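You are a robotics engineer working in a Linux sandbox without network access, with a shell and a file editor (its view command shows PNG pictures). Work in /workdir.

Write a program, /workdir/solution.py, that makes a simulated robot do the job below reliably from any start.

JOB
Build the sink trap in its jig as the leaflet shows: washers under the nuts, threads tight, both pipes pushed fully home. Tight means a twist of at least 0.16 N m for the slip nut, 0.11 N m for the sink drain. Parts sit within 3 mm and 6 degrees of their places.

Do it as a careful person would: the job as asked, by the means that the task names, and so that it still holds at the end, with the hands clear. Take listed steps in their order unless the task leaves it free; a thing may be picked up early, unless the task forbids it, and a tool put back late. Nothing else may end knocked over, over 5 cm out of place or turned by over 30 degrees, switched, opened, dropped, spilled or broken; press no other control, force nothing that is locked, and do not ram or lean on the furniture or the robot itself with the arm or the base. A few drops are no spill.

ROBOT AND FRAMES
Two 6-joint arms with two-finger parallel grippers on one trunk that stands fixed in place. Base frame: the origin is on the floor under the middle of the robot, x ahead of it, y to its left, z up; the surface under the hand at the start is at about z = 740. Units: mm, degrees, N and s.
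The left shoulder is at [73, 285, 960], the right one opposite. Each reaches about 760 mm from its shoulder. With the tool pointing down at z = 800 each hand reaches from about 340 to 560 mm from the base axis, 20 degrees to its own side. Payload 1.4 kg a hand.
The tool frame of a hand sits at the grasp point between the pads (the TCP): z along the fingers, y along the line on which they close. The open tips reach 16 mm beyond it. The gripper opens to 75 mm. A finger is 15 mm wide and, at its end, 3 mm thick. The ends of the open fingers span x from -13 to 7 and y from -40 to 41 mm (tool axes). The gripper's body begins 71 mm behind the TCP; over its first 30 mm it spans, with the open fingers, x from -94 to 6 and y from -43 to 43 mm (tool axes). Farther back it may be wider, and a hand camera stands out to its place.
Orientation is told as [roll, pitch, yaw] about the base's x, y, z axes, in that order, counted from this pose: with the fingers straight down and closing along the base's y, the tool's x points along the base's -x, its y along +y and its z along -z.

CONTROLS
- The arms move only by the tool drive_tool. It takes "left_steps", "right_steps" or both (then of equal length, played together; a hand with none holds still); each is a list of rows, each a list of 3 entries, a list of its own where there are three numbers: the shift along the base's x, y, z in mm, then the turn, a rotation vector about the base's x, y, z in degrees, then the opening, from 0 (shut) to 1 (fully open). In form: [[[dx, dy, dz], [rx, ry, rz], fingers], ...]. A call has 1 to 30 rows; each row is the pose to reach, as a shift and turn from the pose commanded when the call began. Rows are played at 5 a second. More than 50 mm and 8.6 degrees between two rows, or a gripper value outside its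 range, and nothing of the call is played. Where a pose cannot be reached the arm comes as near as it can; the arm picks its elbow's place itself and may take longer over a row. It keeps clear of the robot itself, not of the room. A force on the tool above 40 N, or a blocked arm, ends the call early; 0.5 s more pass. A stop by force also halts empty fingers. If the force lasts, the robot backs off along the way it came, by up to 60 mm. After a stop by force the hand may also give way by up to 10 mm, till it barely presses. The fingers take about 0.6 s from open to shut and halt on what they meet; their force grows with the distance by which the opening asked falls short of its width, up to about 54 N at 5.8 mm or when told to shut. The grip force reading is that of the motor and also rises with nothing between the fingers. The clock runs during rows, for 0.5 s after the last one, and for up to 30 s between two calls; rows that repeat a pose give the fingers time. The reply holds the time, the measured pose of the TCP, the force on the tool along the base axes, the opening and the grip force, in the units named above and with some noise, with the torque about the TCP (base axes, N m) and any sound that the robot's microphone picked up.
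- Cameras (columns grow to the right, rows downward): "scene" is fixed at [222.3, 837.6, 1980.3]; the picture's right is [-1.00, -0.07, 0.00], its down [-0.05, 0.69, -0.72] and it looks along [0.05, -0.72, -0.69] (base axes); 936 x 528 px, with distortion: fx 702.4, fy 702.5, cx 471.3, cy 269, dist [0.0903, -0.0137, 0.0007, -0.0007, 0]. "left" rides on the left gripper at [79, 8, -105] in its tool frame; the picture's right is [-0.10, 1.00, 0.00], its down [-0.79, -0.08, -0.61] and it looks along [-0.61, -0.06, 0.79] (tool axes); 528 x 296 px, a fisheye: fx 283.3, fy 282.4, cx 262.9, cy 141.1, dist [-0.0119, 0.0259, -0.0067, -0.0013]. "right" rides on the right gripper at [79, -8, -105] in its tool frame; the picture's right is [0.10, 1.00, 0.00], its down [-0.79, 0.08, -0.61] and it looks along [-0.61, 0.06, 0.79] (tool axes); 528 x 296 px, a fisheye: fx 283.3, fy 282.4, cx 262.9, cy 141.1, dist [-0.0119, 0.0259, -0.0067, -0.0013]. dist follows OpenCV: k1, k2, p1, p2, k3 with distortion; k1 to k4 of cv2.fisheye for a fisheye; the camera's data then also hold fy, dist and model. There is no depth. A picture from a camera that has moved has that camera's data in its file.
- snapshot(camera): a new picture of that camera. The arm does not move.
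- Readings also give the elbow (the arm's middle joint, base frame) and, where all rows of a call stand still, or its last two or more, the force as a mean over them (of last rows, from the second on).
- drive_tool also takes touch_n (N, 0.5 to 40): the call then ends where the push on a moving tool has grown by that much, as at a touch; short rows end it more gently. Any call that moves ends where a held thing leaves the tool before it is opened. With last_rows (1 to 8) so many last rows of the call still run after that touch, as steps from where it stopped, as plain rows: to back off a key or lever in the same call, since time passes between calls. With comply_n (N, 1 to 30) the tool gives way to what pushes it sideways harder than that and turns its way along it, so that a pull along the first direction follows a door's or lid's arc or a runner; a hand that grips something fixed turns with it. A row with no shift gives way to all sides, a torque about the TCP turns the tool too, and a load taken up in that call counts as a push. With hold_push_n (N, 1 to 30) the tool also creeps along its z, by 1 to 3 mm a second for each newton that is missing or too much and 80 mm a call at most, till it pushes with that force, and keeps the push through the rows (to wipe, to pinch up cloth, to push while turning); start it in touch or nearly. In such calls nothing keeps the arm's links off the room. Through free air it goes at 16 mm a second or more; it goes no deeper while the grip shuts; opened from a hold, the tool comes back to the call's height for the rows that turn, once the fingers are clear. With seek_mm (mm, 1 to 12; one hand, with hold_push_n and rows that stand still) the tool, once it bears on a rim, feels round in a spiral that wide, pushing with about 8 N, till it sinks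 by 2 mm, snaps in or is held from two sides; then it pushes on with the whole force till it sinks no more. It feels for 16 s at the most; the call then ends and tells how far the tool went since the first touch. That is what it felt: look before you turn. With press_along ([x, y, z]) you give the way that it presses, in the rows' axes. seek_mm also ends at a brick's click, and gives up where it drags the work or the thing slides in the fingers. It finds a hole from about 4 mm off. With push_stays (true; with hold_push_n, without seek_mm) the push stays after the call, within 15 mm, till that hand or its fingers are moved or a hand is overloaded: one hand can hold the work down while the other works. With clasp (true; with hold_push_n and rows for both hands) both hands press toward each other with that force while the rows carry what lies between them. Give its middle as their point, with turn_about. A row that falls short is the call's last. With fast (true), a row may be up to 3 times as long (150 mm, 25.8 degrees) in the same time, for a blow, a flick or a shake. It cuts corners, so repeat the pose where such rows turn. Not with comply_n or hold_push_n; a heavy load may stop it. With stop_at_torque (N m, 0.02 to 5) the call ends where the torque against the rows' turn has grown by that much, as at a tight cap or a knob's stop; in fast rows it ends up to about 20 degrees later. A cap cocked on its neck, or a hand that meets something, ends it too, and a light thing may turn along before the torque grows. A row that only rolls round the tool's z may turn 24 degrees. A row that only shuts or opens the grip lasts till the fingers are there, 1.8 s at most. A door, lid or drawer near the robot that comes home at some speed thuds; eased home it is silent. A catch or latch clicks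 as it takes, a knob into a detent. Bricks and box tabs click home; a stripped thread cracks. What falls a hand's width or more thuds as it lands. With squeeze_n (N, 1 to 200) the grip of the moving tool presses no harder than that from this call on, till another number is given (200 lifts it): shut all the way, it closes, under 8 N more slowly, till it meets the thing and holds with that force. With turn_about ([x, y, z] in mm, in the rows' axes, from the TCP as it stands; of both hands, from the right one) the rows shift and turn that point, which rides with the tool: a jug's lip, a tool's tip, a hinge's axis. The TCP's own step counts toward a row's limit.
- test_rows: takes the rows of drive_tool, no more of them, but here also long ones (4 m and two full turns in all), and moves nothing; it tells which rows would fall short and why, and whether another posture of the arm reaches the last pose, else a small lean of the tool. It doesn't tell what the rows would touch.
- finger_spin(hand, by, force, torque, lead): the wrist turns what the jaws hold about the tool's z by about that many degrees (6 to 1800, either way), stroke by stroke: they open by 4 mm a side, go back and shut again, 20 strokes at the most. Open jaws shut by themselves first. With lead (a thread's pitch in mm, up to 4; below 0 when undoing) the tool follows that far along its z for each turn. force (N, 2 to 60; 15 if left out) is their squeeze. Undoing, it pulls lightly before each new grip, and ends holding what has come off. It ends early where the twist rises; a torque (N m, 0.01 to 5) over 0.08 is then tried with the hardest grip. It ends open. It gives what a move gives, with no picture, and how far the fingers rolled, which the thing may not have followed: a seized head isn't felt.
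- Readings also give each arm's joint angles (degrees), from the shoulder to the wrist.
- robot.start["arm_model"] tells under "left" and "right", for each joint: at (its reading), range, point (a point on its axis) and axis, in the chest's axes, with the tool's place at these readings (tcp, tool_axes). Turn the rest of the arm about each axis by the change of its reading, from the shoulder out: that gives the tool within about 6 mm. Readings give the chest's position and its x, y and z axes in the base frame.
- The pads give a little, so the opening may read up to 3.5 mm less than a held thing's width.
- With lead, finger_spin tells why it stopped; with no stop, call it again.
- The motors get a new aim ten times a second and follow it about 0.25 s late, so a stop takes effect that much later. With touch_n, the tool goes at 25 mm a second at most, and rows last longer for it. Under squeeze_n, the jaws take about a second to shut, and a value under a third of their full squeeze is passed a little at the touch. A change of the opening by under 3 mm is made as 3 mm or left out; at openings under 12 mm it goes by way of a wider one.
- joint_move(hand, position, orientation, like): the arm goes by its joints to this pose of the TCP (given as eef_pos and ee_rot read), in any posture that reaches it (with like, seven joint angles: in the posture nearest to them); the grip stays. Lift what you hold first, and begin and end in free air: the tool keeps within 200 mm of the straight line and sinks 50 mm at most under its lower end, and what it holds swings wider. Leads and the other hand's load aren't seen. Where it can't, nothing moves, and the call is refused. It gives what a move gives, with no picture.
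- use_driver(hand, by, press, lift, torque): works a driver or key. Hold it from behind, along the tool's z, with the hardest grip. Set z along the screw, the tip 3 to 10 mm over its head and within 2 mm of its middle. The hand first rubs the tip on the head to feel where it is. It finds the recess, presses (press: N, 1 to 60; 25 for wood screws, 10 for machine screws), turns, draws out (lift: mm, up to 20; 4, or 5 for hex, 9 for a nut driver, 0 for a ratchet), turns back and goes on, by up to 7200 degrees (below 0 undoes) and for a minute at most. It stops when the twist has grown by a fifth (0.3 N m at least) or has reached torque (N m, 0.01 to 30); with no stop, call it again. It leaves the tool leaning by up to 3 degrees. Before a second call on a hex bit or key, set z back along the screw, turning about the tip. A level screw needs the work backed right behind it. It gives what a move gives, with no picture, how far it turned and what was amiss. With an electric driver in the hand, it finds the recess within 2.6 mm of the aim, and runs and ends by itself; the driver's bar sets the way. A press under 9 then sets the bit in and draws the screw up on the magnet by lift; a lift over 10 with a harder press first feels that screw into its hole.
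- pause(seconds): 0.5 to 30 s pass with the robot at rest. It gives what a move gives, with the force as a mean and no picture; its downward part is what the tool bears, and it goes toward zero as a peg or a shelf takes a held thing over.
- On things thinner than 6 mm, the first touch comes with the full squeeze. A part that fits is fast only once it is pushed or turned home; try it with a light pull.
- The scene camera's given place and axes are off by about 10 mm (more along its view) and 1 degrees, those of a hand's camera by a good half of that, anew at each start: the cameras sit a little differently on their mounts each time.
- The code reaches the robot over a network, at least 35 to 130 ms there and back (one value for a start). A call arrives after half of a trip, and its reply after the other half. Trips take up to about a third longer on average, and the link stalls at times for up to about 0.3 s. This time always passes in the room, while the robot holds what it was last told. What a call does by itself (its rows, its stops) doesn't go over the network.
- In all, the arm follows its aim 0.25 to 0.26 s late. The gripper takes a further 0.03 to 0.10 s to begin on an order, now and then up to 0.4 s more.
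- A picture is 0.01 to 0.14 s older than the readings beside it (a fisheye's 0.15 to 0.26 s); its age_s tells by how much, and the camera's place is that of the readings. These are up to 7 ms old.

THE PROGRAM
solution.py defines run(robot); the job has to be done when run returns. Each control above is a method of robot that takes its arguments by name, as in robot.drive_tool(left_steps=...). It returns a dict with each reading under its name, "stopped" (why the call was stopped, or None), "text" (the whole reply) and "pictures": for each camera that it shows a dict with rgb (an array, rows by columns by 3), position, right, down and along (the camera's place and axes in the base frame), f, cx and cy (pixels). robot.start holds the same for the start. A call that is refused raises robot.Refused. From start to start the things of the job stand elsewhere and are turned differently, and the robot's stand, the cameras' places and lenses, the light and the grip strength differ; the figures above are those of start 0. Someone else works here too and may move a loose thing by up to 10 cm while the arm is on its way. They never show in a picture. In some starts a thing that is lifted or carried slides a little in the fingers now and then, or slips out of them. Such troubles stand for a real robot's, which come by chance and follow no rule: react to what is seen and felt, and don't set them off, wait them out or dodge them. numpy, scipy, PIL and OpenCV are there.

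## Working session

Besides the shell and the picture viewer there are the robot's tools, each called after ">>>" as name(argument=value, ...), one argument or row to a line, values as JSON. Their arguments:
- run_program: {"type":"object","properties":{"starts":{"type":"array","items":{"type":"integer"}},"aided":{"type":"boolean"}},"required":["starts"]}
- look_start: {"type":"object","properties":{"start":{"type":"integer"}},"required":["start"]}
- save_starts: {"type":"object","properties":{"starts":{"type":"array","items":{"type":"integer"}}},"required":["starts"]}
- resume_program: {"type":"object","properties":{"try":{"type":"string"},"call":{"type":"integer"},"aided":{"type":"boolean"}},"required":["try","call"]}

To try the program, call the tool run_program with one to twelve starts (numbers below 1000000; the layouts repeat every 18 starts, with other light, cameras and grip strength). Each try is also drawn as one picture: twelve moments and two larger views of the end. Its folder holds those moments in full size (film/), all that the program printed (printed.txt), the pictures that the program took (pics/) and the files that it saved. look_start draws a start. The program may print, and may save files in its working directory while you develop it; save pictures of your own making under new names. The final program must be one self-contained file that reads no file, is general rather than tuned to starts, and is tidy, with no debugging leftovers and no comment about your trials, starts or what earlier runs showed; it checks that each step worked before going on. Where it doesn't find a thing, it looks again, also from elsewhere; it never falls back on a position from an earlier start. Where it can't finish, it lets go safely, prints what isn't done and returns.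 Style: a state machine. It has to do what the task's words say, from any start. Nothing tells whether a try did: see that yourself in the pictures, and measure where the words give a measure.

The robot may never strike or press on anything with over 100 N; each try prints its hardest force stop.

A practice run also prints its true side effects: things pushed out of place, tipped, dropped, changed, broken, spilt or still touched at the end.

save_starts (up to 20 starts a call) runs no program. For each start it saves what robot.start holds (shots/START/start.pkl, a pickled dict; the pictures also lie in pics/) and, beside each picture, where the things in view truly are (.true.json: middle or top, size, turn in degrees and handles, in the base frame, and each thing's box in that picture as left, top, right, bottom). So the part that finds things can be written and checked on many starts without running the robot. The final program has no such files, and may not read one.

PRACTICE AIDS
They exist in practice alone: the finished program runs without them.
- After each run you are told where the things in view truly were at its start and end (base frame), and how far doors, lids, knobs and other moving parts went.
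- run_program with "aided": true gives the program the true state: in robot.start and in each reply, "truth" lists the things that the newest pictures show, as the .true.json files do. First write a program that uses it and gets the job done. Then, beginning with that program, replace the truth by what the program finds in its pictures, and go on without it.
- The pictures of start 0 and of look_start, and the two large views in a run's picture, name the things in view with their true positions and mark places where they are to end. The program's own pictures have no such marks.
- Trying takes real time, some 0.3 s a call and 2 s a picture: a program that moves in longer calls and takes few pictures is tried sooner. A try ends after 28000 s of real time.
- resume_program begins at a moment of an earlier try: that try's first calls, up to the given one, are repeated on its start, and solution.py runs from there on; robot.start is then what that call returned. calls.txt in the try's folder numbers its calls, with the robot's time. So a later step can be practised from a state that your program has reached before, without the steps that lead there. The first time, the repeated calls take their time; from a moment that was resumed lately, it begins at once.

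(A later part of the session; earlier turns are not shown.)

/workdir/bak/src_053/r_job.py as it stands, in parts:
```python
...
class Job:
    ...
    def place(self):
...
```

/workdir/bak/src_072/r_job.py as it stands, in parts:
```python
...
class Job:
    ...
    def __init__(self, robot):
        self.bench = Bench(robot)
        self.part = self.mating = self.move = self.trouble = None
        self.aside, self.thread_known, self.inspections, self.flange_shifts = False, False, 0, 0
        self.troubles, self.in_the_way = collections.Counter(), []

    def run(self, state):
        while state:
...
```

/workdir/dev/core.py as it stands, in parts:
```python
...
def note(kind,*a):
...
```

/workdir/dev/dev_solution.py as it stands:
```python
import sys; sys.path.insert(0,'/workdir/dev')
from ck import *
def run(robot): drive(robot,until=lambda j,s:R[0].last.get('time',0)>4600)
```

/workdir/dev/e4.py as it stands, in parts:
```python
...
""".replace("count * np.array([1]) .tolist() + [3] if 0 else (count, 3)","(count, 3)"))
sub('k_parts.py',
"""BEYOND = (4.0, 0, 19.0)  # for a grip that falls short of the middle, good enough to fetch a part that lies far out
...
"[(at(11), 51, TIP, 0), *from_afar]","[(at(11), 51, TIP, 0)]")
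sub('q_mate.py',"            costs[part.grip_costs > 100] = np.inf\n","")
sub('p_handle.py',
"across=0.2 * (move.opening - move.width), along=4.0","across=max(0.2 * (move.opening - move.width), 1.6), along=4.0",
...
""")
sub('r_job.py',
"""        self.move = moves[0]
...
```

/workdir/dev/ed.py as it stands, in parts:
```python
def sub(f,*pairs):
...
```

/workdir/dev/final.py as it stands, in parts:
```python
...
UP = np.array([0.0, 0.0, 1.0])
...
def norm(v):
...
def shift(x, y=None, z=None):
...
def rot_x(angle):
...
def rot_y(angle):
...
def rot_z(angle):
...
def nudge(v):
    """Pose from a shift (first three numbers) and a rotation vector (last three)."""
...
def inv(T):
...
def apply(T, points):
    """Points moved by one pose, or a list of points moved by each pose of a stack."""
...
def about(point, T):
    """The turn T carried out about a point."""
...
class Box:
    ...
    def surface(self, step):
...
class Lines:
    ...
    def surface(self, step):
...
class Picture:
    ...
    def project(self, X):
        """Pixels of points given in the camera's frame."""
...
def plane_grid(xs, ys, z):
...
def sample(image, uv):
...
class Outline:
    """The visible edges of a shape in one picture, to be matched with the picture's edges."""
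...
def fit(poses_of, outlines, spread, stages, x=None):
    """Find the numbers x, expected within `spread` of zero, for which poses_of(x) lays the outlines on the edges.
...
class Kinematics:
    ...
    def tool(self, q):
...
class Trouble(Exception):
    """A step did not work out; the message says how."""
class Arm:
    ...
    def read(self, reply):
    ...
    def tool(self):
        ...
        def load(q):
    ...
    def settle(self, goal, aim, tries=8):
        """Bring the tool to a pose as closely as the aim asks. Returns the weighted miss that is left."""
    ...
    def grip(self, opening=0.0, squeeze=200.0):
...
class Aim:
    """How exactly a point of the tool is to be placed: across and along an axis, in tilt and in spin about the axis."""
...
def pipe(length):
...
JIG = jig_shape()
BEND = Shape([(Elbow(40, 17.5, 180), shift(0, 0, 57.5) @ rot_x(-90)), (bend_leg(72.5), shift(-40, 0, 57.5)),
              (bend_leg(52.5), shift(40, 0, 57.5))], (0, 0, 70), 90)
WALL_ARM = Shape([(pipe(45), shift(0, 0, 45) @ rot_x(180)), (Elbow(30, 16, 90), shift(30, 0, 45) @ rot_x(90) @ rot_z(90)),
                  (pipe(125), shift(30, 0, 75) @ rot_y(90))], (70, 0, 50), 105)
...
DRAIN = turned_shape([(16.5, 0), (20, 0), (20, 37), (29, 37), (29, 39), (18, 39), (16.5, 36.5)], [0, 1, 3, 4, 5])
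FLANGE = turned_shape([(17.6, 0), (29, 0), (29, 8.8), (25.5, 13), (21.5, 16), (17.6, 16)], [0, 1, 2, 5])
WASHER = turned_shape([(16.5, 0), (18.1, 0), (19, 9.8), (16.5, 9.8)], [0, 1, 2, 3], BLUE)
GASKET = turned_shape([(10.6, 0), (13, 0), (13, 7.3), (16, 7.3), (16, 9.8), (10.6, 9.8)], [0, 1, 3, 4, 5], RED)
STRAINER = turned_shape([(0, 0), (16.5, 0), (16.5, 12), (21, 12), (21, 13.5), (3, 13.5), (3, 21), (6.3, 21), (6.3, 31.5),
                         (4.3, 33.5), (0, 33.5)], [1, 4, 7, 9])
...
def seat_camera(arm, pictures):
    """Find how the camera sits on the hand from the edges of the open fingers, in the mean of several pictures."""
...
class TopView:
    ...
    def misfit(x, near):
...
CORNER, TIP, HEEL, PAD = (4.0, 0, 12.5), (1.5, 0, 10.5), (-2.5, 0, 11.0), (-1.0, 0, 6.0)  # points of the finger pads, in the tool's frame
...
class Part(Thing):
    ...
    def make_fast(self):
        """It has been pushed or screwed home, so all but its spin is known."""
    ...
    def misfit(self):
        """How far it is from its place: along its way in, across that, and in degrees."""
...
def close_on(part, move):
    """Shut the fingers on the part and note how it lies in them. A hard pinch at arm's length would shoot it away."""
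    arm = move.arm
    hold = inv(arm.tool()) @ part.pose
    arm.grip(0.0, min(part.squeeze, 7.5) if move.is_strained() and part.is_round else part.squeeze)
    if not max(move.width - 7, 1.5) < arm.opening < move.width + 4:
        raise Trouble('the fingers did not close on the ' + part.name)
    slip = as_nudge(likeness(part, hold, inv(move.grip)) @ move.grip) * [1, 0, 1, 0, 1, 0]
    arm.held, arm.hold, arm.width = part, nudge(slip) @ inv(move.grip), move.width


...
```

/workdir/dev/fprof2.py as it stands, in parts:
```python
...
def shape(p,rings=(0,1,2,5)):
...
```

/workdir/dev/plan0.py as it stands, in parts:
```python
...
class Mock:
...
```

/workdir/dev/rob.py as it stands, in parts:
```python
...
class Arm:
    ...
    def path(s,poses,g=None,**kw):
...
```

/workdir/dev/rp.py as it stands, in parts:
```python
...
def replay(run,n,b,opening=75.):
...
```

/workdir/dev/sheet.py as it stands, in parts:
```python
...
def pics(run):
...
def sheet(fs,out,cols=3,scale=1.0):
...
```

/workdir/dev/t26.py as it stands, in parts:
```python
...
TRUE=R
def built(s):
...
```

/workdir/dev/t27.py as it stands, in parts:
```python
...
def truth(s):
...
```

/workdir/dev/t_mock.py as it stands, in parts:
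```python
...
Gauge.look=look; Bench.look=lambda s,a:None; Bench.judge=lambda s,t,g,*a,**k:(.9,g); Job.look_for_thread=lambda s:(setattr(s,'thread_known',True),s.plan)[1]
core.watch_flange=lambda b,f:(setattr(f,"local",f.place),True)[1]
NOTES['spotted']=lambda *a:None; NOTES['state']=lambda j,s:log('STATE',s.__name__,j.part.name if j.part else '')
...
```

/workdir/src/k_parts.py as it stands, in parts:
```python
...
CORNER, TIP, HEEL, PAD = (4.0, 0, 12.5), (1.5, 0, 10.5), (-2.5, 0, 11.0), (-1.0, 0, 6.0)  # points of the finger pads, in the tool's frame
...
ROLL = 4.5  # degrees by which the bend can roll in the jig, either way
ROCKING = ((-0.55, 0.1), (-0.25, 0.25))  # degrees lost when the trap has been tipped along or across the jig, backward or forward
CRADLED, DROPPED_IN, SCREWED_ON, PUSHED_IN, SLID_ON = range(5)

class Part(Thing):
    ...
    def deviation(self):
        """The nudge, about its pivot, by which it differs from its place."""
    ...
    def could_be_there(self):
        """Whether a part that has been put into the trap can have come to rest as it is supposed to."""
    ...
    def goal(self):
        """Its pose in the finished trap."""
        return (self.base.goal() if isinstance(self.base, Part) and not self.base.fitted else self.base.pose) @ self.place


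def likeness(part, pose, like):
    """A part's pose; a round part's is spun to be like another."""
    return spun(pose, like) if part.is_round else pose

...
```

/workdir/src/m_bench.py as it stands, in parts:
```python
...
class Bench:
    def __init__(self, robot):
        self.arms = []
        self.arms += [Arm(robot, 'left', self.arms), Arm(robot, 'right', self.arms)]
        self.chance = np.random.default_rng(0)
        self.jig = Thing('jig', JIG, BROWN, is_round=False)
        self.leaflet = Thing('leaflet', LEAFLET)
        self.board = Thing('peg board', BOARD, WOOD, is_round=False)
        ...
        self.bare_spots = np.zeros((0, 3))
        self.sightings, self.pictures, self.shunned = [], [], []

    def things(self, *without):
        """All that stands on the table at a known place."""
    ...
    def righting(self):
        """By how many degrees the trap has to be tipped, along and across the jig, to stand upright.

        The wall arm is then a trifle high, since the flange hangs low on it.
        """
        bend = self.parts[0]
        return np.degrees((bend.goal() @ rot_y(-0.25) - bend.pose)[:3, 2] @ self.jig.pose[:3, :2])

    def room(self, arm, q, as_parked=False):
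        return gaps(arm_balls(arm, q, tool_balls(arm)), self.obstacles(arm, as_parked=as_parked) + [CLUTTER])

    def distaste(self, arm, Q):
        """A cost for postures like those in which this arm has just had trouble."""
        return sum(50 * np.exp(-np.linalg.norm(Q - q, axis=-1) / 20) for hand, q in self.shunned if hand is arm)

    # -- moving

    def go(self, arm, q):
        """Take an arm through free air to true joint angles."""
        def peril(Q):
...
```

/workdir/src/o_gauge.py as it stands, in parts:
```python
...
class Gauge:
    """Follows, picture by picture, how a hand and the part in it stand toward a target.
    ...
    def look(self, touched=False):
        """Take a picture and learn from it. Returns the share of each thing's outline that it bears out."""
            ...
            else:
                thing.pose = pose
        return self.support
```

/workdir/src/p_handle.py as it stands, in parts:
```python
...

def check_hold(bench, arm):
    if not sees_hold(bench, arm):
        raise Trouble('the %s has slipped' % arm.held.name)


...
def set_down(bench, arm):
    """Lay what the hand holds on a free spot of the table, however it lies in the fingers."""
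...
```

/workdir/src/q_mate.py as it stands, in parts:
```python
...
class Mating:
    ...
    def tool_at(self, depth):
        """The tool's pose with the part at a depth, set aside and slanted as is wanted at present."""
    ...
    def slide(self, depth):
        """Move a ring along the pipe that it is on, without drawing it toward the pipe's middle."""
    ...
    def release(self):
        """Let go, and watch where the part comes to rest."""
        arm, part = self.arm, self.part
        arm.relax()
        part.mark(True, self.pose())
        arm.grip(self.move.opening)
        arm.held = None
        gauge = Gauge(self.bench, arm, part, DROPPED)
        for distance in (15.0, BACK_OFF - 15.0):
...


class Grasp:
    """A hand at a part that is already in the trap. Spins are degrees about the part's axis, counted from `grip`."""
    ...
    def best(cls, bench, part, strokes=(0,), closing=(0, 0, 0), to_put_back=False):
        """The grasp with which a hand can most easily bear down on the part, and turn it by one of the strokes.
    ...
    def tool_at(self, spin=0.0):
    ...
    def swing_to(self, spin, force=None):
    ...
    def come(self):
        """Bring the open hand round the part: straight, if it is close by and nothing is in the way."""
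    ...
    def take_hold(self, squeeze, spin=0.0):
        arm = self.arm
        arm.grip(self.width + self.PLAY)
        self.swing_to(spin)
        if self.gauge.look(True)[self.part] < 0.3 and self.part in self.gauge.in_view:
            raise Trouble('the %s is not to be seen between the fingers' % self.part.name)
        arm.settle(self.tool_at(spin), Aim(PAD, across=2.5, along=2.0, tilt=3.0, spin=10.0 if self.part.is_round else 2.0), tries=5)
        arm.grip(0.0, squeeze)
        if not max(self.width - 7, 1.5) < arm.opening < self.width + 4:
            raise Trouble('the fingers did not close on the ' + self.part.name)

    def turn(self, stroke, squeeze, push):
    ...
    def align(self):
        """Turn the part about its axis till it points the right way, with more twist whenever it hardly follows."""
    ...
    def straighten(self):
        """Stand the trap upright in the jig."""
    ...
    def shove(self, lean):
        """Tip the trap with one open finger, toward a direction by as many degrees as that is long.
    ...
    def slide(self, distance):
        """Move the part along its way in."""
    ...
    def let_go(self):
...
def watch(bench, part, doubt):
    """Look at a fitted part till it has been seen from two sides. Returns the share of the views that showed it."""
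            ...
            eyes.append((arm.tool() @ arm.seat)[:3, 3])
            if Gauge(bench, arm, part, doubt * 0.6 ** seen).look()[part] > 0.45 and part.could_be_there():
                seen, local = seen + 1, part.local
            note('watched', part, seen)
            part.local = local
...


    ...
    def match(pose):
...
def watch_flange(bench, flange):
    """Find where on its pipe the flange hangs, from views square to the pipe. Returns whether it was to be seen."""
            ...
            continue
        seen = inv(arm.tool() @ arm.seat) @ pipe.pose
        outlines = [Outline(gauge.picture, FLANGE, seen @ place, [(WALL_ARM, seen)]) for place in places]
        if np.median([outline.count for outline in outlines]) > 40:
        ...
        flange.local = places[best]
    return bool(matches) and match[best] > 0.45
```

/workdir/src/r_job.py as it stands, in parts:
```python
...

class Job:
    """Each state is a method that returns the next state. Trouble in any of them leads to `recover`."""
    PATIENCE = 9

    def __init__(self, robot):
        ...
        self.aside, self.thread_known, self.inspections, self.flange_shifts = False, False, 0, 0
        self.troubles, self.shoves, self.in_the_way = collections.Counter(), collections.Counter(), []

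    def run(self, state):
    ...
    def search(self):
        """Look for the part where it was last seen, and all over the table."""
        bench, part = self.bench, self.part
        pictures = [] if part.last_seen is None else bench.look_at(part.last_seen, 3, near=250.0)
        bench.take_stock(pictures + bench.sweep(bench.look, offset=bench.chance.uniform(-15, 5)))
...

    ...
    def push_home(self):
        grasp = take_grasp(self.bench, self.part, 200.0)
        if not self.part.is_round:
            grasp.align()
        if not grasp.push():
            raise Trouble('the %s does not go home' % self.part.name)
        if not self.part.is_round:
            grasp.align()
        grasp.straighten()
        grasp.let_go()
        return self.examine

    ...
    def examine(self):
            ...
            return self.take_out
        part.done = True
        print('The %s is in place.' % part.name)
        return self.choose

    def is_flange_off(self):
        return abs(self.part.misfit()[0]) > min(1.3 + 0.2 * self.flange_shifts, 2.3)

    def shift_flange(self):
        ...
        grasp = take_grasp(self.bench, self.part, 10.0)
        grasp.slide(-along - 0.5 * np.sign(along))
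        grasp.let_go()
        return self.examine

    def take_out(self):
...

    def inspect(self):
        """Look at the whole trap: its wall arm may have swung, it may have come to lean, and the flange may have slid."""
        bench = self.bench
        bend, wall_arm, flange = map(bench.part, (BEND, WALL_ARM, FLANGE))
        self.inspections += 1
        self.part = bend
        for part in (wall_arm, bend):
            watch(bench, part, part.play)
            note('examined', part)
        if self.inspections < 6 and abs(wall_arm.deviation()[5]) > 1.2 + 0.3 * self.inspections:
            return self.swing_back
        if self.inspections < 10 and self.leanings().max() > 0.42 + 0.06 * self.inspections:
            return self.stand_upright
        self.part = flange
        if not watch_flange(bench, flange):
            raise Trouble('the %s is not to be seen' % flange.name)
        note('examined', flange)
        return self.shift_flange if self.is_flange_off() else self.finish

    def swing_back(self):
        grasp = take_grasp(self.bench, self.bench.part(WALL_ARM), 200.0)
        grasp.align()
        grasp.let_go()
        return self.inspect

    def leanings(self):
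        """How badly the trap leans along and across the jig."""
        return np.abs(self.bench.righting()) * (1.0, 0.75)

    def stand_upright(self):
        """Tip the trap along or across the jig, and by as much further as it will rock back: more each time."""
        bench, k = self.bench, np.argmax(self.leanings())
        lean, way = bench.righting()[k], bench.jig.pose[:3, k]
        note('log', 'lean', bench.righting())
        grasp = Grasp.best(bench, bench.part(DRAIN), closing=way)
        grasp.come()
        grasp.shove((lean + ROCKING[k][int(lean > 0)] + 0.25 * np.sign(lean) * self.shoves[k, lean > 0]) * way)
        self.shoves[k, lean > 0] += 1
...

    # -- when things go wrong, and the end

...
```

```bash
cd /workdir/dev && cat > /tmp/e1.py <<'EOF'
from ed import sub
sub('o_gauge.py',
"""                thing.pose = pose
        return self.support""",
"""                thing.pose = pose
        picture.pose = arm.tool() @ arm.seat
        return self.support""")
sub('k_parts.py',
"""ROCKING = ((-0.55, 0.1), (-0.25, 0.25))  # degrees lost when the trap has been tipped along or across the jig, backward or forward
""","",
"""        return (self.base.goal() if isinstance(self.base, Part) and not self.base.fitted else self.base.pose) @ self.place
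""",
"""        return (self.base.goal() if isinstance(self.base, Part) and not self.base.fitted else self.base.pose) @ self.place

    def drawn(self):
        \"\"\"Its pose in a trap that stands just as the leaflet draws it.\"\"\"
        return (self.base.drawn() if isinstance(self.base, Part) else self.base.pose) @ self.place
""")
sub('m_bench.py',
"""        self.sightings, self.pictures, self.shunned = [], [], []
""",
"""        self.sightings, self.pictures, self.shunned = [], [], []
        self.views = collections.deque(maxlen=8)  # the latest pictures in which a fitted part was watched
""",
"""        \"\"\"By how many degrees the trap has to be tipped, along and across the jig, to stand upright.

        The wall arm is then a trifle high, since the flange hangs low on it.
        \"\"\"
        bend = self.parts[0]
        return np.degrees((bend.goal() @ rot_y(-0.25) - bend.pose)[:3, 2] @ self.jig.pose[:3, :2])
""",
"""        \"\"\"By how many degrees the trap has to be tipped, along and across the jig, to stand upright.

        The wall arm is then a trifle high, since the flange hangs low on it.
        \"\"\"
        bend = self.parts[0]
        return np.degrees((bend.goal() @ rot_y(-0.25) - bend.pose)[:3, 2] @ self.jig.pose[:3, :2])

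    def strays(self, tips=(0.0, 0.0)):
        \"\"\"How far the two ends of the trap are from their places, once it is tipped along and across the jig by these degrees.\"\"\"
        pivot, turns = apply(self.parts[0].pose, self.parts[0].pivot), np.radians(np.cross(UP, tips @ self.jig.pose[:3, :2].T))
        return np.array([np.linalg.norm(end.middle + np.cross(turns, end.middle - pivot) - apply(end.drawn(), end.shape.middle), axis=-1)
                         for end in map(self.part, (FLANGE, STRAINER))])

    def best_tipping(self):
        \"\"\"The degrees, along and across the jig, that would bring both ends of the trap nearest to their places.\"\"\"
        tips = plane_grid(*[np.arange(-6, 6, 0.05)] * 2, 0).reshape(-1, 3)[:, :2]
        return tips[np.argmin(np.sum(self.strays(tips) ** 4, 0))]
""")
sub('q_mate.py',
"""            if Gauge(bench, arm, part, doubt * 0.6 ** seen).look()[part] > 0.45 and part.could_be_there():
                seen, local = seen + 1, part.local
""",
"""            gauge = Gauge(bench, arm, part, doubt * 0.6 ** seen)
            if gauge.look()[part] > 0.45 and part.could_be_there():
                seen, local = seen + 1, part.local
                bench.views.append(gauge.picture)
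""",
"""        seen = inv(arm.tool() @ arm.seat) @ pipe.pose
""",
"""        bench.views.append(gauge.picture)
        seen = inv(gauge.picture.pose) @ pipe.pose
""",
"""    return bool(matches) and match[best] > 0.45
""",
"""    return bool(matches) and match[best] > 0.45


def refit_trap(bench):
    \"\"\"Fit the whole trap to its latest views at once, which shows how it leans better than they do one by one.\"\"\"
    parts, pictures = [part for part in bench.parts if not part.is_soft], list(bench.views)
    shapes = [JIG] + [part.shape for part in parts]
    rests = [part.local if part.how == SLID_ON else likeness(part, part.place, part.local) for part in parts]
    spread = np.concatenate([2 * part.play for part in parts] + [np.repeat([8.0, 2.0], 3)] * len(pictures))
    x = np.concatenate([part.deviation() * (part.how != SLID_ON) for part in parts] + [np.zeros(6)] * len(pictures))

    def standing(x):
        poses = {bench.jig: bench.jig.pose}
        for part, rest, v in zip(parts, rests, x.reshape(-1, 6)):
            poses[part] = poses[part.base] @ rest @ about(part.pivot, nudge(v))
        return np.array(list(poses.values()))

    def poses_of(x):
        poses = standing(x)
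        return np.vstack([nudge(v) @ inv(picture.pose) @ poses for picture, v in zip(pictures, x.reshape(-1, 6)[len(parts):])])

    for reaches in ((5, 3), (3, 2), (2, 2)):
        views = [list(zip(shapes, poses)) for poses in poses_of(x).reshape(len(pictures), -1, 4, 4)]
        outlines = [Outline(picture, *one, [other for other in placed if other is not one])
                    for picture, placed in zip(pictures, views) for one in placed]
        x, _ = fit(poses_of, outlines, spread, reaches, x)
    note('refit', bench, pictures, outlines, poses_of(x), x)
    for part, pose in zip(parts, standing(x)[1:]):
        part.pose = pose
""",
"""        arm.settle(self.tool_at(spin), Aim(PAD, across=2.5, along=2.0, tilt=3.0, spin=10.0 if self.part.is_round else 2.0), tries=5)
""",
"""        aim = Aim(PAD, across=1.6 * part.leeway, along=1.25 * part.leeway, tilt=3.0, spin=10.0 if part.is_round else 2.0)
        arm.settle(self.tool_at(spin), aim, tries=5)
        if part.is_soft:
            self.gauge.look(True)
            arm.settle(self.tool_at(spin), aim, tries=5)
""",
"""        arm = self.arm
        arm.grip(self.width + self.PLAY)
        self.swing_to(spin)
        if self.gauge.look(True)[self.part] < 0.3 and self.part in self.gauge.in_view:
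            raise Trouble('the %s is not to be seen between the fingers' % self.part.name)
""",
"""        arm, part = self.arm, self.part
        arm.grip(self.width + self.PLAY)
        self.swing_to(spin)
        if self.gauge.look(True)[part] < 0.3 and part in self.gauge.in_view:
            raise Trouble('the %s is not to be seen between the fingers' % part.name)
""",
"""            raise Trouble('the fingers did not close on the ' + self.part.name)
""",
"""            raise Trouble('the fingers did not close on the ' + part.name)
""")
sub('r_job.py',
"""        self.troubles, self.shoves, self.in_the_way = collections.Counter(), collections.Counter(), []
""",
"""        self.troubles, self.in_the_way = collections.Counter(), []
        self.rocking, self.shove = dict(ROCKING), None
""",
"""class Job:
""",
"""ROCKING = {(0, -1): 0.4, (0, 1): 0.05, (1, -1): 0.25, (1, 1): 0.2}  # degrees lost in tipping the trap, by the jig's axis and the way


class Job:
""",
"""        if not self.part.is_round:
            grasp.align()
        grasp.straighten()
""",
"""        grasp.straighten()
""",
"""        part.done = True
        print('The %s is in place.' % part.name)
""",
"""        part.done, self.flange_shifts = True, 0
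        print('The %s is in place.' % part.name)
""",
"""min(1.3 + 0.2 * self.flange_shifts, 2.3)""","""min(1.3 + 0.15 * self.flange_shifts, 2.1)""",
"""        grasp.slide(-along - 0.5 * np.sign(along))
        grasp.let_go()
        return self.examine
""",
"""        grasp.slide(-along - 0.5 * np.sign(along))
        grasp.let_go()
        return self.inspect if self.part.done else self.examine
""")
s=open('/workdir/src/r_job.py').read()
a=s.index('    def inspect(self):'); b=s.index('    # -- when things go wrong')
s=s[:a]+'''    def inspect(self):
        """Measure the whole trap: the flange may have slid on its pipe, and the trap may have come to lean."""
        bench = self.bench
        self.part, self.inspections = bench.part(FLANGE), self.inspections + 1
        bench.views.clear()
        for part in map(bench.part, (WALL_ARM, BEND)):
            watch(bench, part, part.play)
        if not watch_flange(bench, self.part):
            raise Trouble('the %s is not to be seen' % self.part.name)
        note('inspected', bench, 'one by one')
        refit_trap(bench)
        note('inspected', bench, 'at once')
        if self.shove:
            axis, way = self.shove
            self.rocking[self.shove] += 0.35 * np.clip(way * bench.best_tipping()[axis], -0.8, 0.8)
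        self.shove, stray, least = None, bench.strays().max(), bench.strays(bench.best_tipping()).max()
        if self.is_flange_off() and self.flange_shifts < self.PATIENCE:
            return self.shift_flange
        if stray > max(2.0, least + 0.3) + 0.05 * self.inspections and self.inspections < 2 * self.PATIENCE:
            return self.stand_upright
        print('The ends of the trap are %.1f mm from their places at most.' % stray)
        return self.finish

    def stand_upright(self):
        """Tip the trap along or across the jig, and by as much further as it has been seen to rock back."""
        bench, tips = self.bench, self.bench.best_tipping()
        axis = int(np.argmax(np.abs(tips)))
        self.part, way = bench.part(BEND), 1 if tips[axis] > 0 else -1
        grasp = Grasp.best(bench, bench.part(DRAIN), closing=bench.jig.pose[:3, axis])
        grasp.come()
        note('log', 'lean', tips, self.rocking)
        grasp.shove(way * max(abs(tips[axis]) + self.rocking[axis, way], 0.2) * bench.jig.pose[:3, axis])
        self.shove = axis, way
        grasp.let_go()
        return self.inspect

'''+s[b:]
open('/workdir/src/r_job.py','w').write(s)
EOF
python /tmp/e1.py 2>&1 | tail; PYTHONPATH=. python /tmp/e1.py 2>&1 | tail -3; cat ed.py; cat build.py; grep -n "examined" -A8 dev_solution.py | head -60
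```

```text
Traceback (most recent call last):
  File "/tmp/e1.py", line 1, in <module>
    from ed import sub
ModuleNotFoundError: No module named 'ed'
def sub(f,*pairs):
    p='/workdir/src/'+f if '/' not in f else f; s=open(p).read()
    for a,b in zip(pairs[::2],pairs[1::2]):
        assert s.count(a)==1,(f,s.count(a),a[:70])
        s=s.replace(a,b)
    open(p,'w').write(s)
import glob,re,ast,sys,builtins,collections
text=open('/workdir/dev/head.txt').read()+''.join(open(f).read() for f in sorted(glob.glob('/workdir/src/*.py')))
lines=[l for l in text.split('\n') if not re.match(r'\s*note\(',l)]
text='\n'.join(lines)
assert 'note(' not in text
tree=ast.parse(text)
out=sys.argv[1] if len(sys.argv)>1 else '/workdir/dev/final.py'
open(out,'w').write(text)
loads=collections.Counter(n.id for n in ast.walk(tree) if isinstance(n,ast.Name) and isinstance(n.ctx,ast.Load))
attrs=collections.Counter(n.attr for n in ast.walk(tree) if isinstance(n,ast.Attribute) and isinstance(n.ctx,ast.Load))
for n in tree.body:
    names=[n.name] if isinstance(n,(ast.FunctionDef,ast.ClassDef)) else [a.asname or a.name for a in n.names] if isinstance(n,(ast.Import,ast.ImportFrom)) else [x.id for x in ast.walk(n) if isinstance(x,ast.Name) and isinstance(x.ctx,ast.Store)] if isinstance(n,ast.Assign) else []
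    for k in names:
        if not loads[k] and k!='run': print('unused global',k)
for c in ast.walk(tree):
    if isinstance(c,ast.ClassDef):
        for n in c.body:
            names=[n.name] if isinstance(n,ast.FunctionDef) else [x.id for x in ast.walk(n) if isinstance(x,ast.Name) and isinstance(x.ctx,ast.Store)] if isinstance(n,ast.Assign) else []
            for k in names:
                if not attrs[k] and not loads[k] and not k.startswith('__'): print('unused member',c.name,k)
    if isinstance(c,ast.FunctionDef):
        ld={x.id for x in ast.walk(c) if isinstance(x,ast.Name) and isinstance(x.ctx,ast.Load)}
        st={x.id for a in ast.walk(c) if isinstance(a,(ast.Assign,ast.For)) for x in ast.walk(a.targets[0] if isinstance(a,ast.Assign) else a.target) if isinstance(x,ast.Name) and isinstance(x.ctx,ast.Store)}
        for k in (st|{a.arg for a in c.args.args})-ld-{'_','self','cls'}: print('unused local',c.name,k)
for k in {n.attr for n in ast.walk(tree) if isinstance(n,ast.Attribute) and isinstance(n.ctx,ast.Store)}:
    if not attrs[k]: print('unread attribute',k)
print(len(lines),'lines; longest',max(map(len,lines)),'; over 140:',sum(len(l)>140 for l in lines))
```

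```bash
cd /workdir/dev; cat dev_solution.py | head -30; cat core.py; grep -n "NOTES\|^def " rec.py | head -60; grep -n "def colours" -A25 ../src/*.py | cut -d- -f3- | head -40
```

```text
import sys; sys.path.insert(0,'/workdir/dev')
from ck import *
def run(robot): drive(robot,until=lambda j,s:R[0].last.get('time',0)>4600)
import glob,os,pickle,json,time
for _f in sorted(glob.glob('/workdir/src/*.py')): exec(compile(open(_f).read(),_f,'exec'))
from lib import grid,show,zoom
np.set_printoptions(precision=2,suppress=True,linewidth=200)
def draw(pic,items,k=2,gain=1.,box=None,flip=True):
    """items: (outline, T) or (uv array, colour)"""
    im=cv2.resize(pic.rgb,None,fx=k,fy=k,interpolation=cv2.INTER_CUBIC)
    im=(255*np.clip(im/255.*gain,0,1)**.75).astype(np.uint8)
    for it in items:
        if isinstance(it[0],Outline):
            o,T=it
            if o.count<8: continue
            o.seek(T,2); e,w=o.errors(T,1.5); pts=zip(o.uv,[(0,255,0) if g else (255,0,0) for g in (abs(e)<1.2)&(w>.1)])
        else: pts=[(u,it[1]) for u in it[0]]
        for u,c in pts: cv2.circle(im,tuple(int(round(((a+.5)*k-.5)*16)) for a in u),14 if k>2 else 10,c,-1,cv2.LINE_AA,4)
    if box is not None:
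        (cx,cy),w,h=box; x0=int(np.clip(cx-w/2,0,pic.width-w)); y0=int(np.clip(cy-h/2,0,pic.height-h)); im=im[y0*k:(y0+h)*k,x0*k:(x0+w)*k]
    return np.ascontiguousarray(im[::-1,::-1]) if flip and pic.fisheye else im
from scipy.spatial import cKDTree
def refine_dims(make,D,views,free,its=4,prior=(20,20,20,5,5,5),reach=2.5,sd=2.,others=None,spacing=2.):
    """views: list of [pic,T]; T updated in place"""
    for it in range(its):
        sh=make(**D); sh2=[make(**{**D,k:D[k]+.1}) for k in free]
        H=np.eye(len(free))/sd**2; g=np.zeros(len(free)); sup=[]; es=[]
        for v in views:
            p,U=v[:2]; ot=v[2] if len(v)>2 else ()
            o=Outline(p,sh,U,ot,spacing=spacing)
            if o.count<10: continue
            x,_=fit(lambda x:[U@nudge(x)],[o],prior,(reach,2)); U=v[1]=U@nudge(x)
            o=Outline(p,sh,U,ot,spacing=spacing); sup.append(o.support(U)); o.seek(U,reach); e,w=o.errors(U,reach*.4); es.append(e[w>.3])
            eye=inv(U)[:3,3]; uv=p.project(apply(U,o.points))
            dn=lambda Q:np.sum((p.project(apply(U,Q))-uv)*o.normal,1)
            Jp=np.stack([dn(apply(nudge(1e-3*a),o.points))*1e3 for a in np.eye(6)],1); Jd=[]
            for s2 in sh2:
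                Q,A=s2.edges(eye,.25); d,i=cKDTree(np.hstack([Q,A*3])).query(np.hstack([o.points,o.along*3]))
                dd=Q[i]-o.points; dd-=o.along*np.sum(dd*o.along,1)[:,None]
                Jd.append(np.where(d<.6,dn(o.points+dd),0)/.1)
            Jd=np.stack(Jd,1); A=Jp.T@(Jp*w[:,None])+np.diag(1/np.square(prior)); B=Jp.T@(Jd*w[:,None]); K=np.linalg.solve(A,B)
            H+=Jd.T@(Jd*w[:,None])-B.T@K; g+=Jd.T@(e*w)-K.T@(Jp.T@(e*w))
        dx=-np.linalg.solve(H,g)
        for k,d in zip(free,dx): D[k]=round(float(D[k]+np.clip(d*1.3,-1,1)),2)
        print('support %.3f rms %.3f'%(np.mean(sup),np.concatenate(es).std()),{k:D[k] for k in free})
    print('sd',dict(zip(free,np.sqrt(np.diag(np.linalg.inv(H))).round(2).tolist())))
    return D
NOTES={}
def note(kind,*a):
    if kind in NOTES: NOTES[kind](*a)
def wrap(angle): return (angle+180.)%360.-180.
../src/h_calibrate.py:8:def colours(picture):
    """Each pixel's colour class, with the grey gripper as the white balance."""
    light = np.log(cv2.GaussianBlur(picture.rgb.astype(np.float32), (0, 0), 0.8) + 4)
    hue = np.dstack([light[..., 0] - light[..., 1], light[..., 2] - light[..., 1]])
    hue -= np.median(hue[picture.whole & ~picture.free], 0)
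    kind = np.argmin(np.sum((hue[:, :, None] - HUES) ** 2, -1), -1).astype(np.uint8)
    table = light[..., 1][(kind == TABLE) & picture.free]
    light = light[..., 1] - np.median(table if len(table) > 500 else light[..., 1])
    timber = (kind == WOOD) | (kind == BROWN)
    kind[timber] = np.where(light[timber] - 0.8 * (hue[..., 1][timber] + 0.33) > -0.15, WOOD, BROWN)
    kind[~picture.free] = UNKNOWN
    return kind


def seat_camera(arm, pictures):
    """Find how the camera sits on the hand from the edges of the open fingers, in the mean of several pictures."""
    mean = copy.copy(pictures[0])
    mean.rgb, mean.free = np.mean([p.rgb for p in pictures], 0), mean.whole
    nominal, fingers, found = nominal_seat(arm.side), finger_shape(arm.side, mean.opening), []
    spread = np.array([4, 4, 7, 0.35, 0.35, 0.35])
    for depth in (-14, -7, 0, 7, 14):
        start = inv(nominal @ shift(0, 0, depth))
        outline = Outline(mean, fingers, start)
        x = np.append(apply(inv(nominal), (0, 0, -10)) - apply(slid(outline, start, 32)[0], (0, 0, -10)), np.zeros(3))
        for stages in ((8, 5, 3), (2, 2)):
            outline = Outline(mean, fingers, inv(nominal @ nudge(x)))
```

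```bash
cd /workdir/dev; python - <<'EOF'
from sheet import *
d='/workdir/runs/079_start214/pics/'
sheet([d+n for n in ('554_left.png','556_left.png','575_left.png','584_left.png')],'/tmp/sheet.png',2,1.0)
EOF
sed -n '/^55[0-9] /p;/^56[0-2] /p' ../runs/079_start214/calls.txt | cut -c1-200
```

```text
550 1055.1 s drive_tool
551 1055.3 s snapshot
552 1058.6 s drive_tool
553 1058.7 s snapshot
554 1067.3 s drive_tool
555 1072.1 s drive_tool
556 1072.3 s snapshot
557 1077.7 s drive_tool
558 1077.8 s snapshot
559 1080.6 s drive_tool
560 1080.7 s snapshot
561 1084.2 s drive_tool
562 1084.3 s snapshot
```

View /tmp/sheet.png

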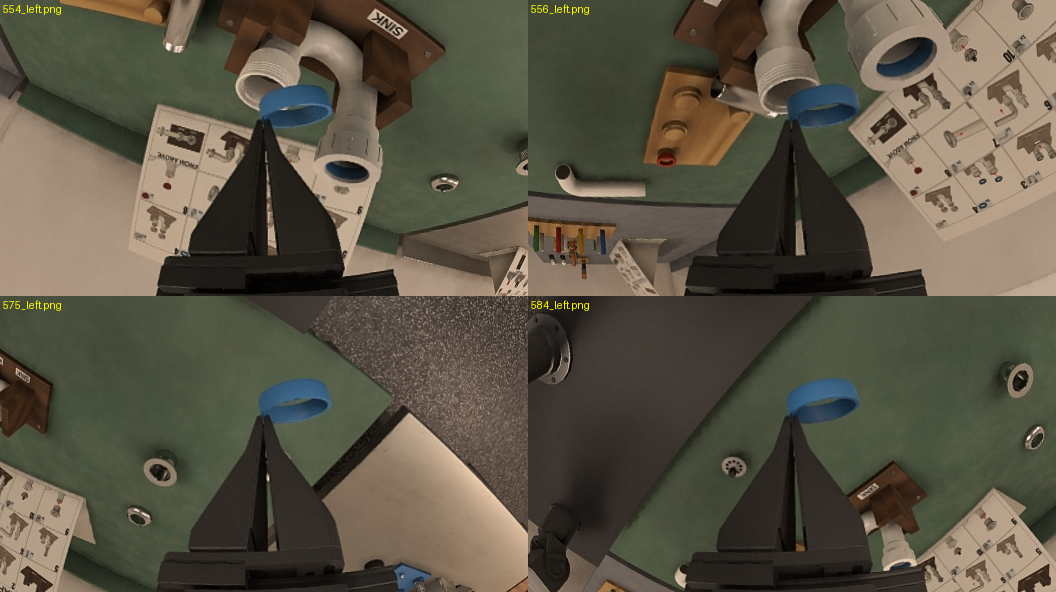

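```bash
cd /workdir/dev && cat > /tmp/e2.py <<'EOF'
from ed import sub
sub('p_handle.py',
"""def check_hold(bench, arm):
""",
"""def find_pinch(bench, arm, part):
    \"\"\"Shut fingers that seem empty may have caught a soft ring by its wall. If so, count it as held. Returns whether they have.\"\"\"
    picture, slants = bench.look(arm), rot_y(np.arange(-60.0, 61, 15))
    holds = np.vstack([shift(CORNER) @ slants @ shift(0, side * (part.shape.radius - 3), 10) @ rot_x(180) for side in (-1, 1)])
    skins = picture.project(apply(inv(arm.seat) @ holds, part.shape.surface(3.0)))
    shares = sample(np.float32(picture.kind == part.colour), skins).mean(1)
    note('log', 'pinch', shares.round(2))
    if shares.max() > 0.3:
        arm.held, arm.hold = part, holds[np.argmax(shares)]
    return arm.held is part


def check_hold(bench, arm):
""")
sub('r_job.py',
"""        \"\"\"Look for the part where it was last seen, and all over the table.\"\"\"
        bench, part = self.bench, self.part
""",
"""        \"\"\"Look for the part in the hands, where it was last seen, and all over the table.\"\"\"
        bench, part = self.bench, self.part
        for arm in bench.arms:
            if part.is_soft and arm.held is None and arm.fingers == 0 and find_pinch(bench, arm, part):
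                set_down(bench, arm)
""")
EOF
PYTHONPATH=. python /tmp/e2.py
cat > t29.py <<'EOF'
from rp import *
from sheet import pics
job=Job(Mock()); b=job.bench; b.jig.pose=shift(510,25,740)@rot_z(-90); run='079_start214'; fs=pics(run)
arm=b.arms[0]; seat_camera(arm,[replay(run,n,b)[1] for n in [int(os.path.basename(f).split('_')[0]) for f in fs if 'left' in f][1:9]])
NOTES['log']=print
for n in (554,556,575,584,586):
    arm,p=replay(run,n,b,1.); b.look=lambda a:p
    for part in (b.part(WASHER),b.part(GASKET)):
        arm.held=None; print(n,part.name,part.shape.radius,find_pinch(b,arm,part))
EOF
python t29.py; grep -n "NOTES" *.py | grep -v "^t[0-9_]" | cut -c1-260
```

```text
pinch [0.01 0.02 0.02 0.02 0.03 0.04 0.05 0.06 0.07 0.39 0.41 0.43 0.45 0.46 0.5  0.63 0.72 0.75]
554 slip washer 20.621671692289624 True
pinch [0. 0. 0. 0. 0. 0. 0. 0. 0. 0. 0. 0. 0. 0. 0. 0. 0. 0.]
554 gasket 17.73349933516597 False
pinch [0.01 0.01 0.02 0.02 0.03 0.04 0.05 0.06 0.06 0.38 0.41 0.43 0.45 0.46 0.5  0.62 0.71 0.74]
556 slip washer 20.621671692289624 True
pinch [0. 0. 0. 0. 0. 0. 0. 0. 0. 0. 0. 0. 0. 0. 0. 0. 0. 0.]
556 gasket 17.73349933516597 False
pinch [0.01 0.02 0.03 0.03 0.03 0.04 0.05 0.06 0.07 0.36 0.41 0.42 0.44 0.46 0.48 0.6  0.67 0.69]
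575 slip washer 20.621671692289624 True
pinch [0. 0. 0. 0. 0. 0. 0. 0. 0. 0. 0. 0. 0. 0. 0. 0. 0. 0.]
575 gasket 17.73349933516597 False
pinch [0.01 0.03 0.03 0.04 0.03 0.04 0.05 0.06 0.07 0.36 0.4  0.42 0.43 0.45 0.47 0.59 0.66 0.67]
584 slip washer 20.621671692289624 True
pinch [0. 0. 0. 0. 0. 0. 0. 0. 0. 0. 0. 0. 0. 0. 0. 0. 0. 0.]
584 gasket 17.73349933516597 False
pinch [0.01 0.02 0.03 0.04 0.03 0.04 0.05 0.06 0.07 0.36 0.41 0.42 0.44 0.46 0.48 0.6  0.67 0.68]
586 slip washer 20.621671692289624 True
pinch [0. 0. 0. 0. 0. 0. 0. 0. 0. 0. 0. 0. 0. 0. 0. 0. 0. 0.]
586 gasket 17.73349933516597 False
ck.py:47:NOTES.update(gauge=n_gauge,reached=lambda a,left,d:log('  reached',left,d.round(1)),closed=lambda a,w:log('  closed',a.opening,w,R[0].last[a.name+'_grip_force']),
ck.py:82:NOTES.update(lag=n_lag,rolled=lambda t,a,b,r:t or log('  ROLLED',a,b,r))
ck.py:85:NOTES.update(mate=n_mate,path=lambda a,p,room,slope:slope<.15 and log('  path',a.name,len(p),room,slope))
ck.py:104:NOTES.update(released=lambda m,s:log('  released',s,fit_state(m.part),tru(m.part)))
ck.py:123:NOTES.update(state=n_state,stock=n_stock,watched=lambda p,n:log('#watched',n,fit_state(p)),
core.py:45:NOTES={}
core.py:47:    if kind in NOTES: NOTES[kind](*a)
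```

```bash
cd /workdir/dev && python - <<'EOF'
from ed import sub
sub('p_handle.py',"np.arange(-60.0, 61, 15)","np.arange(-75.0, 76, 15)")
sub('/workdir/dev/t_mock.py',"core.watch_flange=","core.refit_trap=lambda b:None\ncore.watch_flange=")
EOF
cat > t30.py <<'EOF'
from t27 import *
def one(a):
    s,seed=a; b=built(s); ps=pickle.load(open('/tmp/last%d.pkl'%s,'rb'))[-6:]
    for p in b.parts:
        if p.fast: p.make_fast()
    rng=np.random.default_rng(seed+s); bend=b.parts[0]
    if seed:
        bend.local=bend.place@about(bend.pivot,nudge(rng.normal(size=6)*[.4,.4,.3,.6,.6,.4]))
        for p in ps: p.pose=p.pose@nudge(rng.normal(size=6)*[.4,.4,.4,.15,.15,.15])
    b.views.extend(ps); t=time.process_time(); refit_trap(b); t=time.process_time()-t
    est=[apply(inv(b.jig.pose)@b.part(k).pose,np.array(m,float)) for k,m in ((FLANGE,(0,0,8)),(WALL_ARM,(70,0,37)),(DRAIN,(0,0,19.5)),(STRAINER,(0,0,16.7)))]
    tips=b.best_tipping()
    return s,np.array(est),np.array(truth(s)),b.strays(),tips,b.strays(tips),b.part(FLANGE).misfit()[0],t,bend.deviation()
if __name__=='__main__':
  with Pool(2) as pool:
    for seed in (0,1):
        r=pool.map(one,[(s,seed) for s in TRUE]); E=np.array([x[1]-x[2] for x in r])
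        print('flange',np.nanmean(E,0)[0],np.nanstd(E,0)[0],'drain',np.nanmean(E,0)[2],np.nanstd(E,0)[2],'strainer',np.nanmean(E,0)[3],np.nanstd(E,0)[3])
        if seed==0:
            for x in r: print(x[0],'strays',x[3],'tips',x[4],'->',x[5],'along %.1f cpu %.1f'%(x[6],x[7]),x[8])
EOF
python t30.py; python t25.py
```

```text
flange [-0.1   0.19 -0.48] [0.3  0.45 0.34] drain [ 0.04 -0.12 -0.43] [0.24 0.34 0.31] strainer [-0.12 -0.02  0.63] [0.43 0.36 0.28]
210 strays [3.14 0.48] tips [-0.55  0.05] -> [1.61 1.37] along -1.7 cpu 2.3 [ 0.43  0.25 -0.29  0.02  0.27 -0.15]
211 strays [3.65 1.36] tips [-0.55 -0.8 ] -> [1.61 1.44] along -0.8 cpu 1.6 [ 0.51  0.09 -0.19 -0.41  0.21 -0.16]
212 strays [1.54 1.3 ] tips [-0.  -0.5] -> [0.9  0.83] along 0.5 cpu 1.4 [ 0.46  0.19 -0.3  -0.27 -0.22 -0.06]
213 strays [1.44 0.83] tips [-0.25  0.15] -> [0.78 0.9 ] along -0.5 cpu 1.2 [ 0.47 -0.01 -0.29  0.35 -0.02  0.02]
215 strays [3.4  3.52] tips [ 0.5  -1.25] -> [1.25 1.22] along -0.1 cpu 1.1 [-0.05  0.09 -0.32 -0.68 -0.67 -0.1 ]
216 strays [4.09 4.27] tips [ 0.45 -1.7 ] -> [1.17 0.99] along 0.3 cpu 1.3 [ 0.01 -0.09 -0.05 -1.03 -0.59 -0.21]
217 strays [1.55 3.01] tips [-0.1  0.5] -> [2.11 1.74] along -1.1 cpu 1.3 [ 0.47 -0.38 -0.33  0.93 -0.28  0.04]
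218 strays [3.22 1.6 ] tips [ 0.15 -0.85] -> [1.8  1.64] along -0.1 cpu 1.4 [ 0.45  0.16 -0.41 -0.27 -0.45  0.41]
219 strays [2.17 1.53] tips [0.35 0.35] -> [1.43 1.15] along 0.6 cpu 1.4 [ 0.41  0.37 -0.49  0.12 -0.57  0.06]
220 strays [1.28 1.68] tips [ 0.05 -0.25] -> [1.47 1.09] along 1.0 cpu 1.3 [ 0.37  0.35 -0.37 -0.14 -0.18 -0.04]
221 strays [2.46 2.3 ] tips [-0.1 -1. ] -> [1.05 0.73] along 0.8 cpu 1.0 [ 0.35 -0.13 -0.01 -0.7  -0.11 -0.05]
flange [-0.1   0.19 -0.47] [0.3  0.44 0.34] drain [ 0.04 -0.1  -0.43] [0.23 0.35 0.31] strainer [-0.12 -0.01  0.64] [0.43 0.36 0.28]
210 flange 3.6 (along +3.0 across -0.0); arm 1.0 (along -0.0 across -0.0); drain 1.0 (along +1.0 across +0.0); strainer 1.1 (along +1.0 across +0.0)
211 flange 3.7 (along +2.0 across +3.0); arm 2.2 (along +0.0 across +2.0); drain 2.2 (along +1.0 across +2.0); strainer 1.1 (along +0.0 across +1.0)
212 flange 1.0 (along +0.0 across +1.0); arm 1.0 (along +0.0 across +1.0); drain 1.0 (along +0.0 across +1.0); strainer 1.1 (along +0.0 across +1.0)
213 flange 1.4 (along +1.0 across -0.0); arm 0.0 (along -0.0 across -0.0); drain 0.0 (along +0.0 across +0.0); strainer 1.1 (along -0.0 across -1.0)
215 flange 2.7 (along -0.8 across +2.4); arm 2.2 (along -1.0 across +1.7); drain 3.0 (along -2.3 across +1.7); strainer 2.9 (along -1.6 across +2.4)
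216 flange 4.3 (along -1.6 across +3.8); arm 2.8 (along -1.1 across +2.4); drain 3.7 (along -1.7 across +3.1); strainer 4.9 (along -1.7 across +4.5)
217 flange 1.4 (along +1.0 across +1.0); arm 0.0 (along -0.0 across -0.0); drain 2.0 (along -0.0 across -2.0); strainer not listed
218 flange 3.0 (along +0.0 across +3.0); arm 2.2 (along -1.0 across +2.0); drain 1.4 (along -1.0 across +1.0); strainer 1.5 (along -1.0 across +1.0)
219 flange 2.2 (along -1.0 across -2.0); arm 1.7 (along -1.0 across -1.0); drain 1.0 (along -1.0 across +0.0); strainer 1.1 (along -1.0 across +0.0)
220 flange 1.4 (along -1.0 across -0.0); arm 0.0 (along -0.0 across -0.0); drain 1.0 (along +0.0 across +1.0); strainer 1.1 (along +0.0 across +1.0)
221 flange 1.7 (along -1.0 across +1.0); arm 1.0 (along +0.0 across +1.0); drain 2.0 (along +0.0 across +2.0); strainer 3.0 (along +0.0 across +3.0)
```

```bash
cd /workdir/runs; for d in 079_* 078_*; do echo $d $(stat -c '%y' $d/solution.py | cut -c12-19) $(ls -tr $d/pics/*.png | head -1 | xargs stat -c '%y' | cut -c12-19) $(ls -t $d/pics/*.png | head -1 | xargs stat -c '%y' | cut -c12-19) $(wc -l < $d/calls.txt); done; nproc; cd ../dev; timeout 500 python t_mock.py 15 2>&1 | tail -30
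```

```text
079_start210 17:58:52 00:00:00 00:00:00 1325
079_start211 17:58:19 00:00:00 00:00:00 1395
079_start212 17:58:32 00:00:00 00:00:00 1431
079_start213 17:58:34 00:00:00 00:00:00 1339
079_start214 17:58:19 00:00:00 00:00:00 917
079_start215 17:58:34 00:00:00 00:00:00 1266
079_start216 17:58:20 00:00:00 00:00:00 1274
079_start217 17:58:19 00:00:00 00:00:00 1615
079_start218 17:58:52 00:00:00 00:00:00 1817
079_start219 17:58:50 00:00:00 00:00:00 1465
079_start220 17:58:33 00:00:00 00:00:00 1331
079_start221 17:58:51 00:00:00 00:00:00 1539
078_start190 17:04:32 00:00:00 00:00:00 1688
2
573 shove 14.71 0.0 [  0.5 -14.7   2.    3.   -0.1  -0. ]
574 shove 8.6 0.0 [ 1.3 -8.6  0.8  2.3  0.6  1.9]
575 shove 5.45 0.0 [-0.1 -5.4 -0.4  3.5  0.8  2. ]
576 shove -0.15 0.0 [ 1.9  0.1 -0.1  3.7  0.9  2.6]
587 shove 10.95 0.0 [10.9 -0.6 -1.4  0.1  1.8  0. ]
588 shove 7.92 0.0 [ 7.9  0.4  0.5 -0.1  1.2 -1.1]
589 shove 3.77 0.0 [ 3.8 -0.1  0.4 -0.3  2.2 -1.6]
590 shove 0.34 0.0 [ 0.3 -0.  -0.2 -0.5  2.1 -2.6]
The trap bend is in place.
The slip washer is in place.
The slip washer is in place.
The slip nut is in place.
The slip washer is in place.
The slip nut is in place.
The tailpiece is in place.
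The wall arm is in place.
The wall flange is in place.
The gasket is in place.
The sink drain is in place.
The strainer is in place.
The ends of the trap are 0.0 mm from their places at most.
The trap is built.
15 sim 1054 cpu 35 568
[2.75 1.5 ] -> [-0.3  1.5]
[-0.45  1.5 ] -> [-0.45 -0.2 ]
```

```bash
cd /workdir/dev; sed -n 96,160p ck.py | cut -c1-260; grep -n "shoves\|leanings\|swing_back" *.py ../src/*.py | grep -v final | head
```

```text
    key=part.name.split()[-1]; c=[t for t in (R[0].truth or []) if t['name'].split()[-1]==key]
    if not c: return 'unseen'
    ref=apply(part.goal(),part.shape.middle) if isinstance(part,Part) else part.middle
    t=min(c,key=lambda t:norm(np.array(t['centre'])-ref)); return '%s %s y%d t%d'%(key,' '.join('%d'%x for x in t['centre']),t['yaw'],t['tilt'])
def lead_read(a):
    r=R[0].last; J=a.links.jacobian(a.q,a.links.tool(a.q)[:3,3])
    return -(np.degrees(np.array(r[a.name+'_contact_force'])@J[:3])/1000+np.array(r[a.name+'_torque'])@J[3:])/STIFFNESS

NOTES.update(released=lambda m,s:log('  released',s,fit_state(m.part),tru(m.part)))
def auto(robot,run):
    """the checkpoint of that run whose time is the robot's"""
    t=robot.start.get('time',0); best=None
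    for d in glob.glob('/workdir/runs/%s*'%run):
        if not os.path.exists(d+'/calls.txt') or os.path.abspath(d)==os.getcwd(): continue
        for l in open(d+'/calls.txt'):
            w=l.split()
            if len(w)>2 and w[0].isdigit() and abs(float(w[1])-t)<.3 and glob.glob('%s/ck_%s_*'%(d,w[0])): best=(os.path.basename(d),int(w[0]))
    return best

class Halt(BaseException): pass
UNTIL=[None]
def n_state(job,state):
    name=state.__name__; checkpoint(job,name)
    log('STATE',name,job.part.name if job.part else '','t=%.0f cpu=%.0f'%(R[0].last.get('time',0),time.process_time()))
    if UNTIL[0] and UNTIL[0](job,name): raise Halt
def n_stock(b):
    log('STOCK',' '.join('%s:%s'%(p.name.split()[-1][:5],'?' if p.pose is None else '%d,%d,%d/%d'%(*p.middle,angle_between(p.pose[:3,2],UP))) for p in [b.board]+b.parts if not getattr(p,'fitted',0)))
NOTES.update(state=n_state,stock=n_stock,watched=lambda p,n:log('#watched',n,fit_state(p)),
    examined=lambda p:log('EXAMINED',p.name,'%.1f %.1f %.1f'%p.misfit(),'bend',fit_state(p.base if 0 else next(q for q in [p,getattr(p,'base',0),getattr(p.base,'base',0),getattr(getattr(p.base,'base',0),'base',0)] if q.name=='trap bend')),tru(p)))
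def drive(robot,ck=None,until=None,state=None,prepare=None):
    job,first=begin(robot,ck); UNTIL[0]=until
    if prepare: prepare(job)
    try: job.run(getattr(job,state) if state else first)
    except Halt: log('HALT')
    except Exception: log('CRASH',traceback.format_exc(-4))
    return job
Arm.force=property(lambda a:np.array(R[0].last[a.name+'_contact_force'],float))
t_align.py:16:job.swing_back(); os.system('grep spin log.txt')
```

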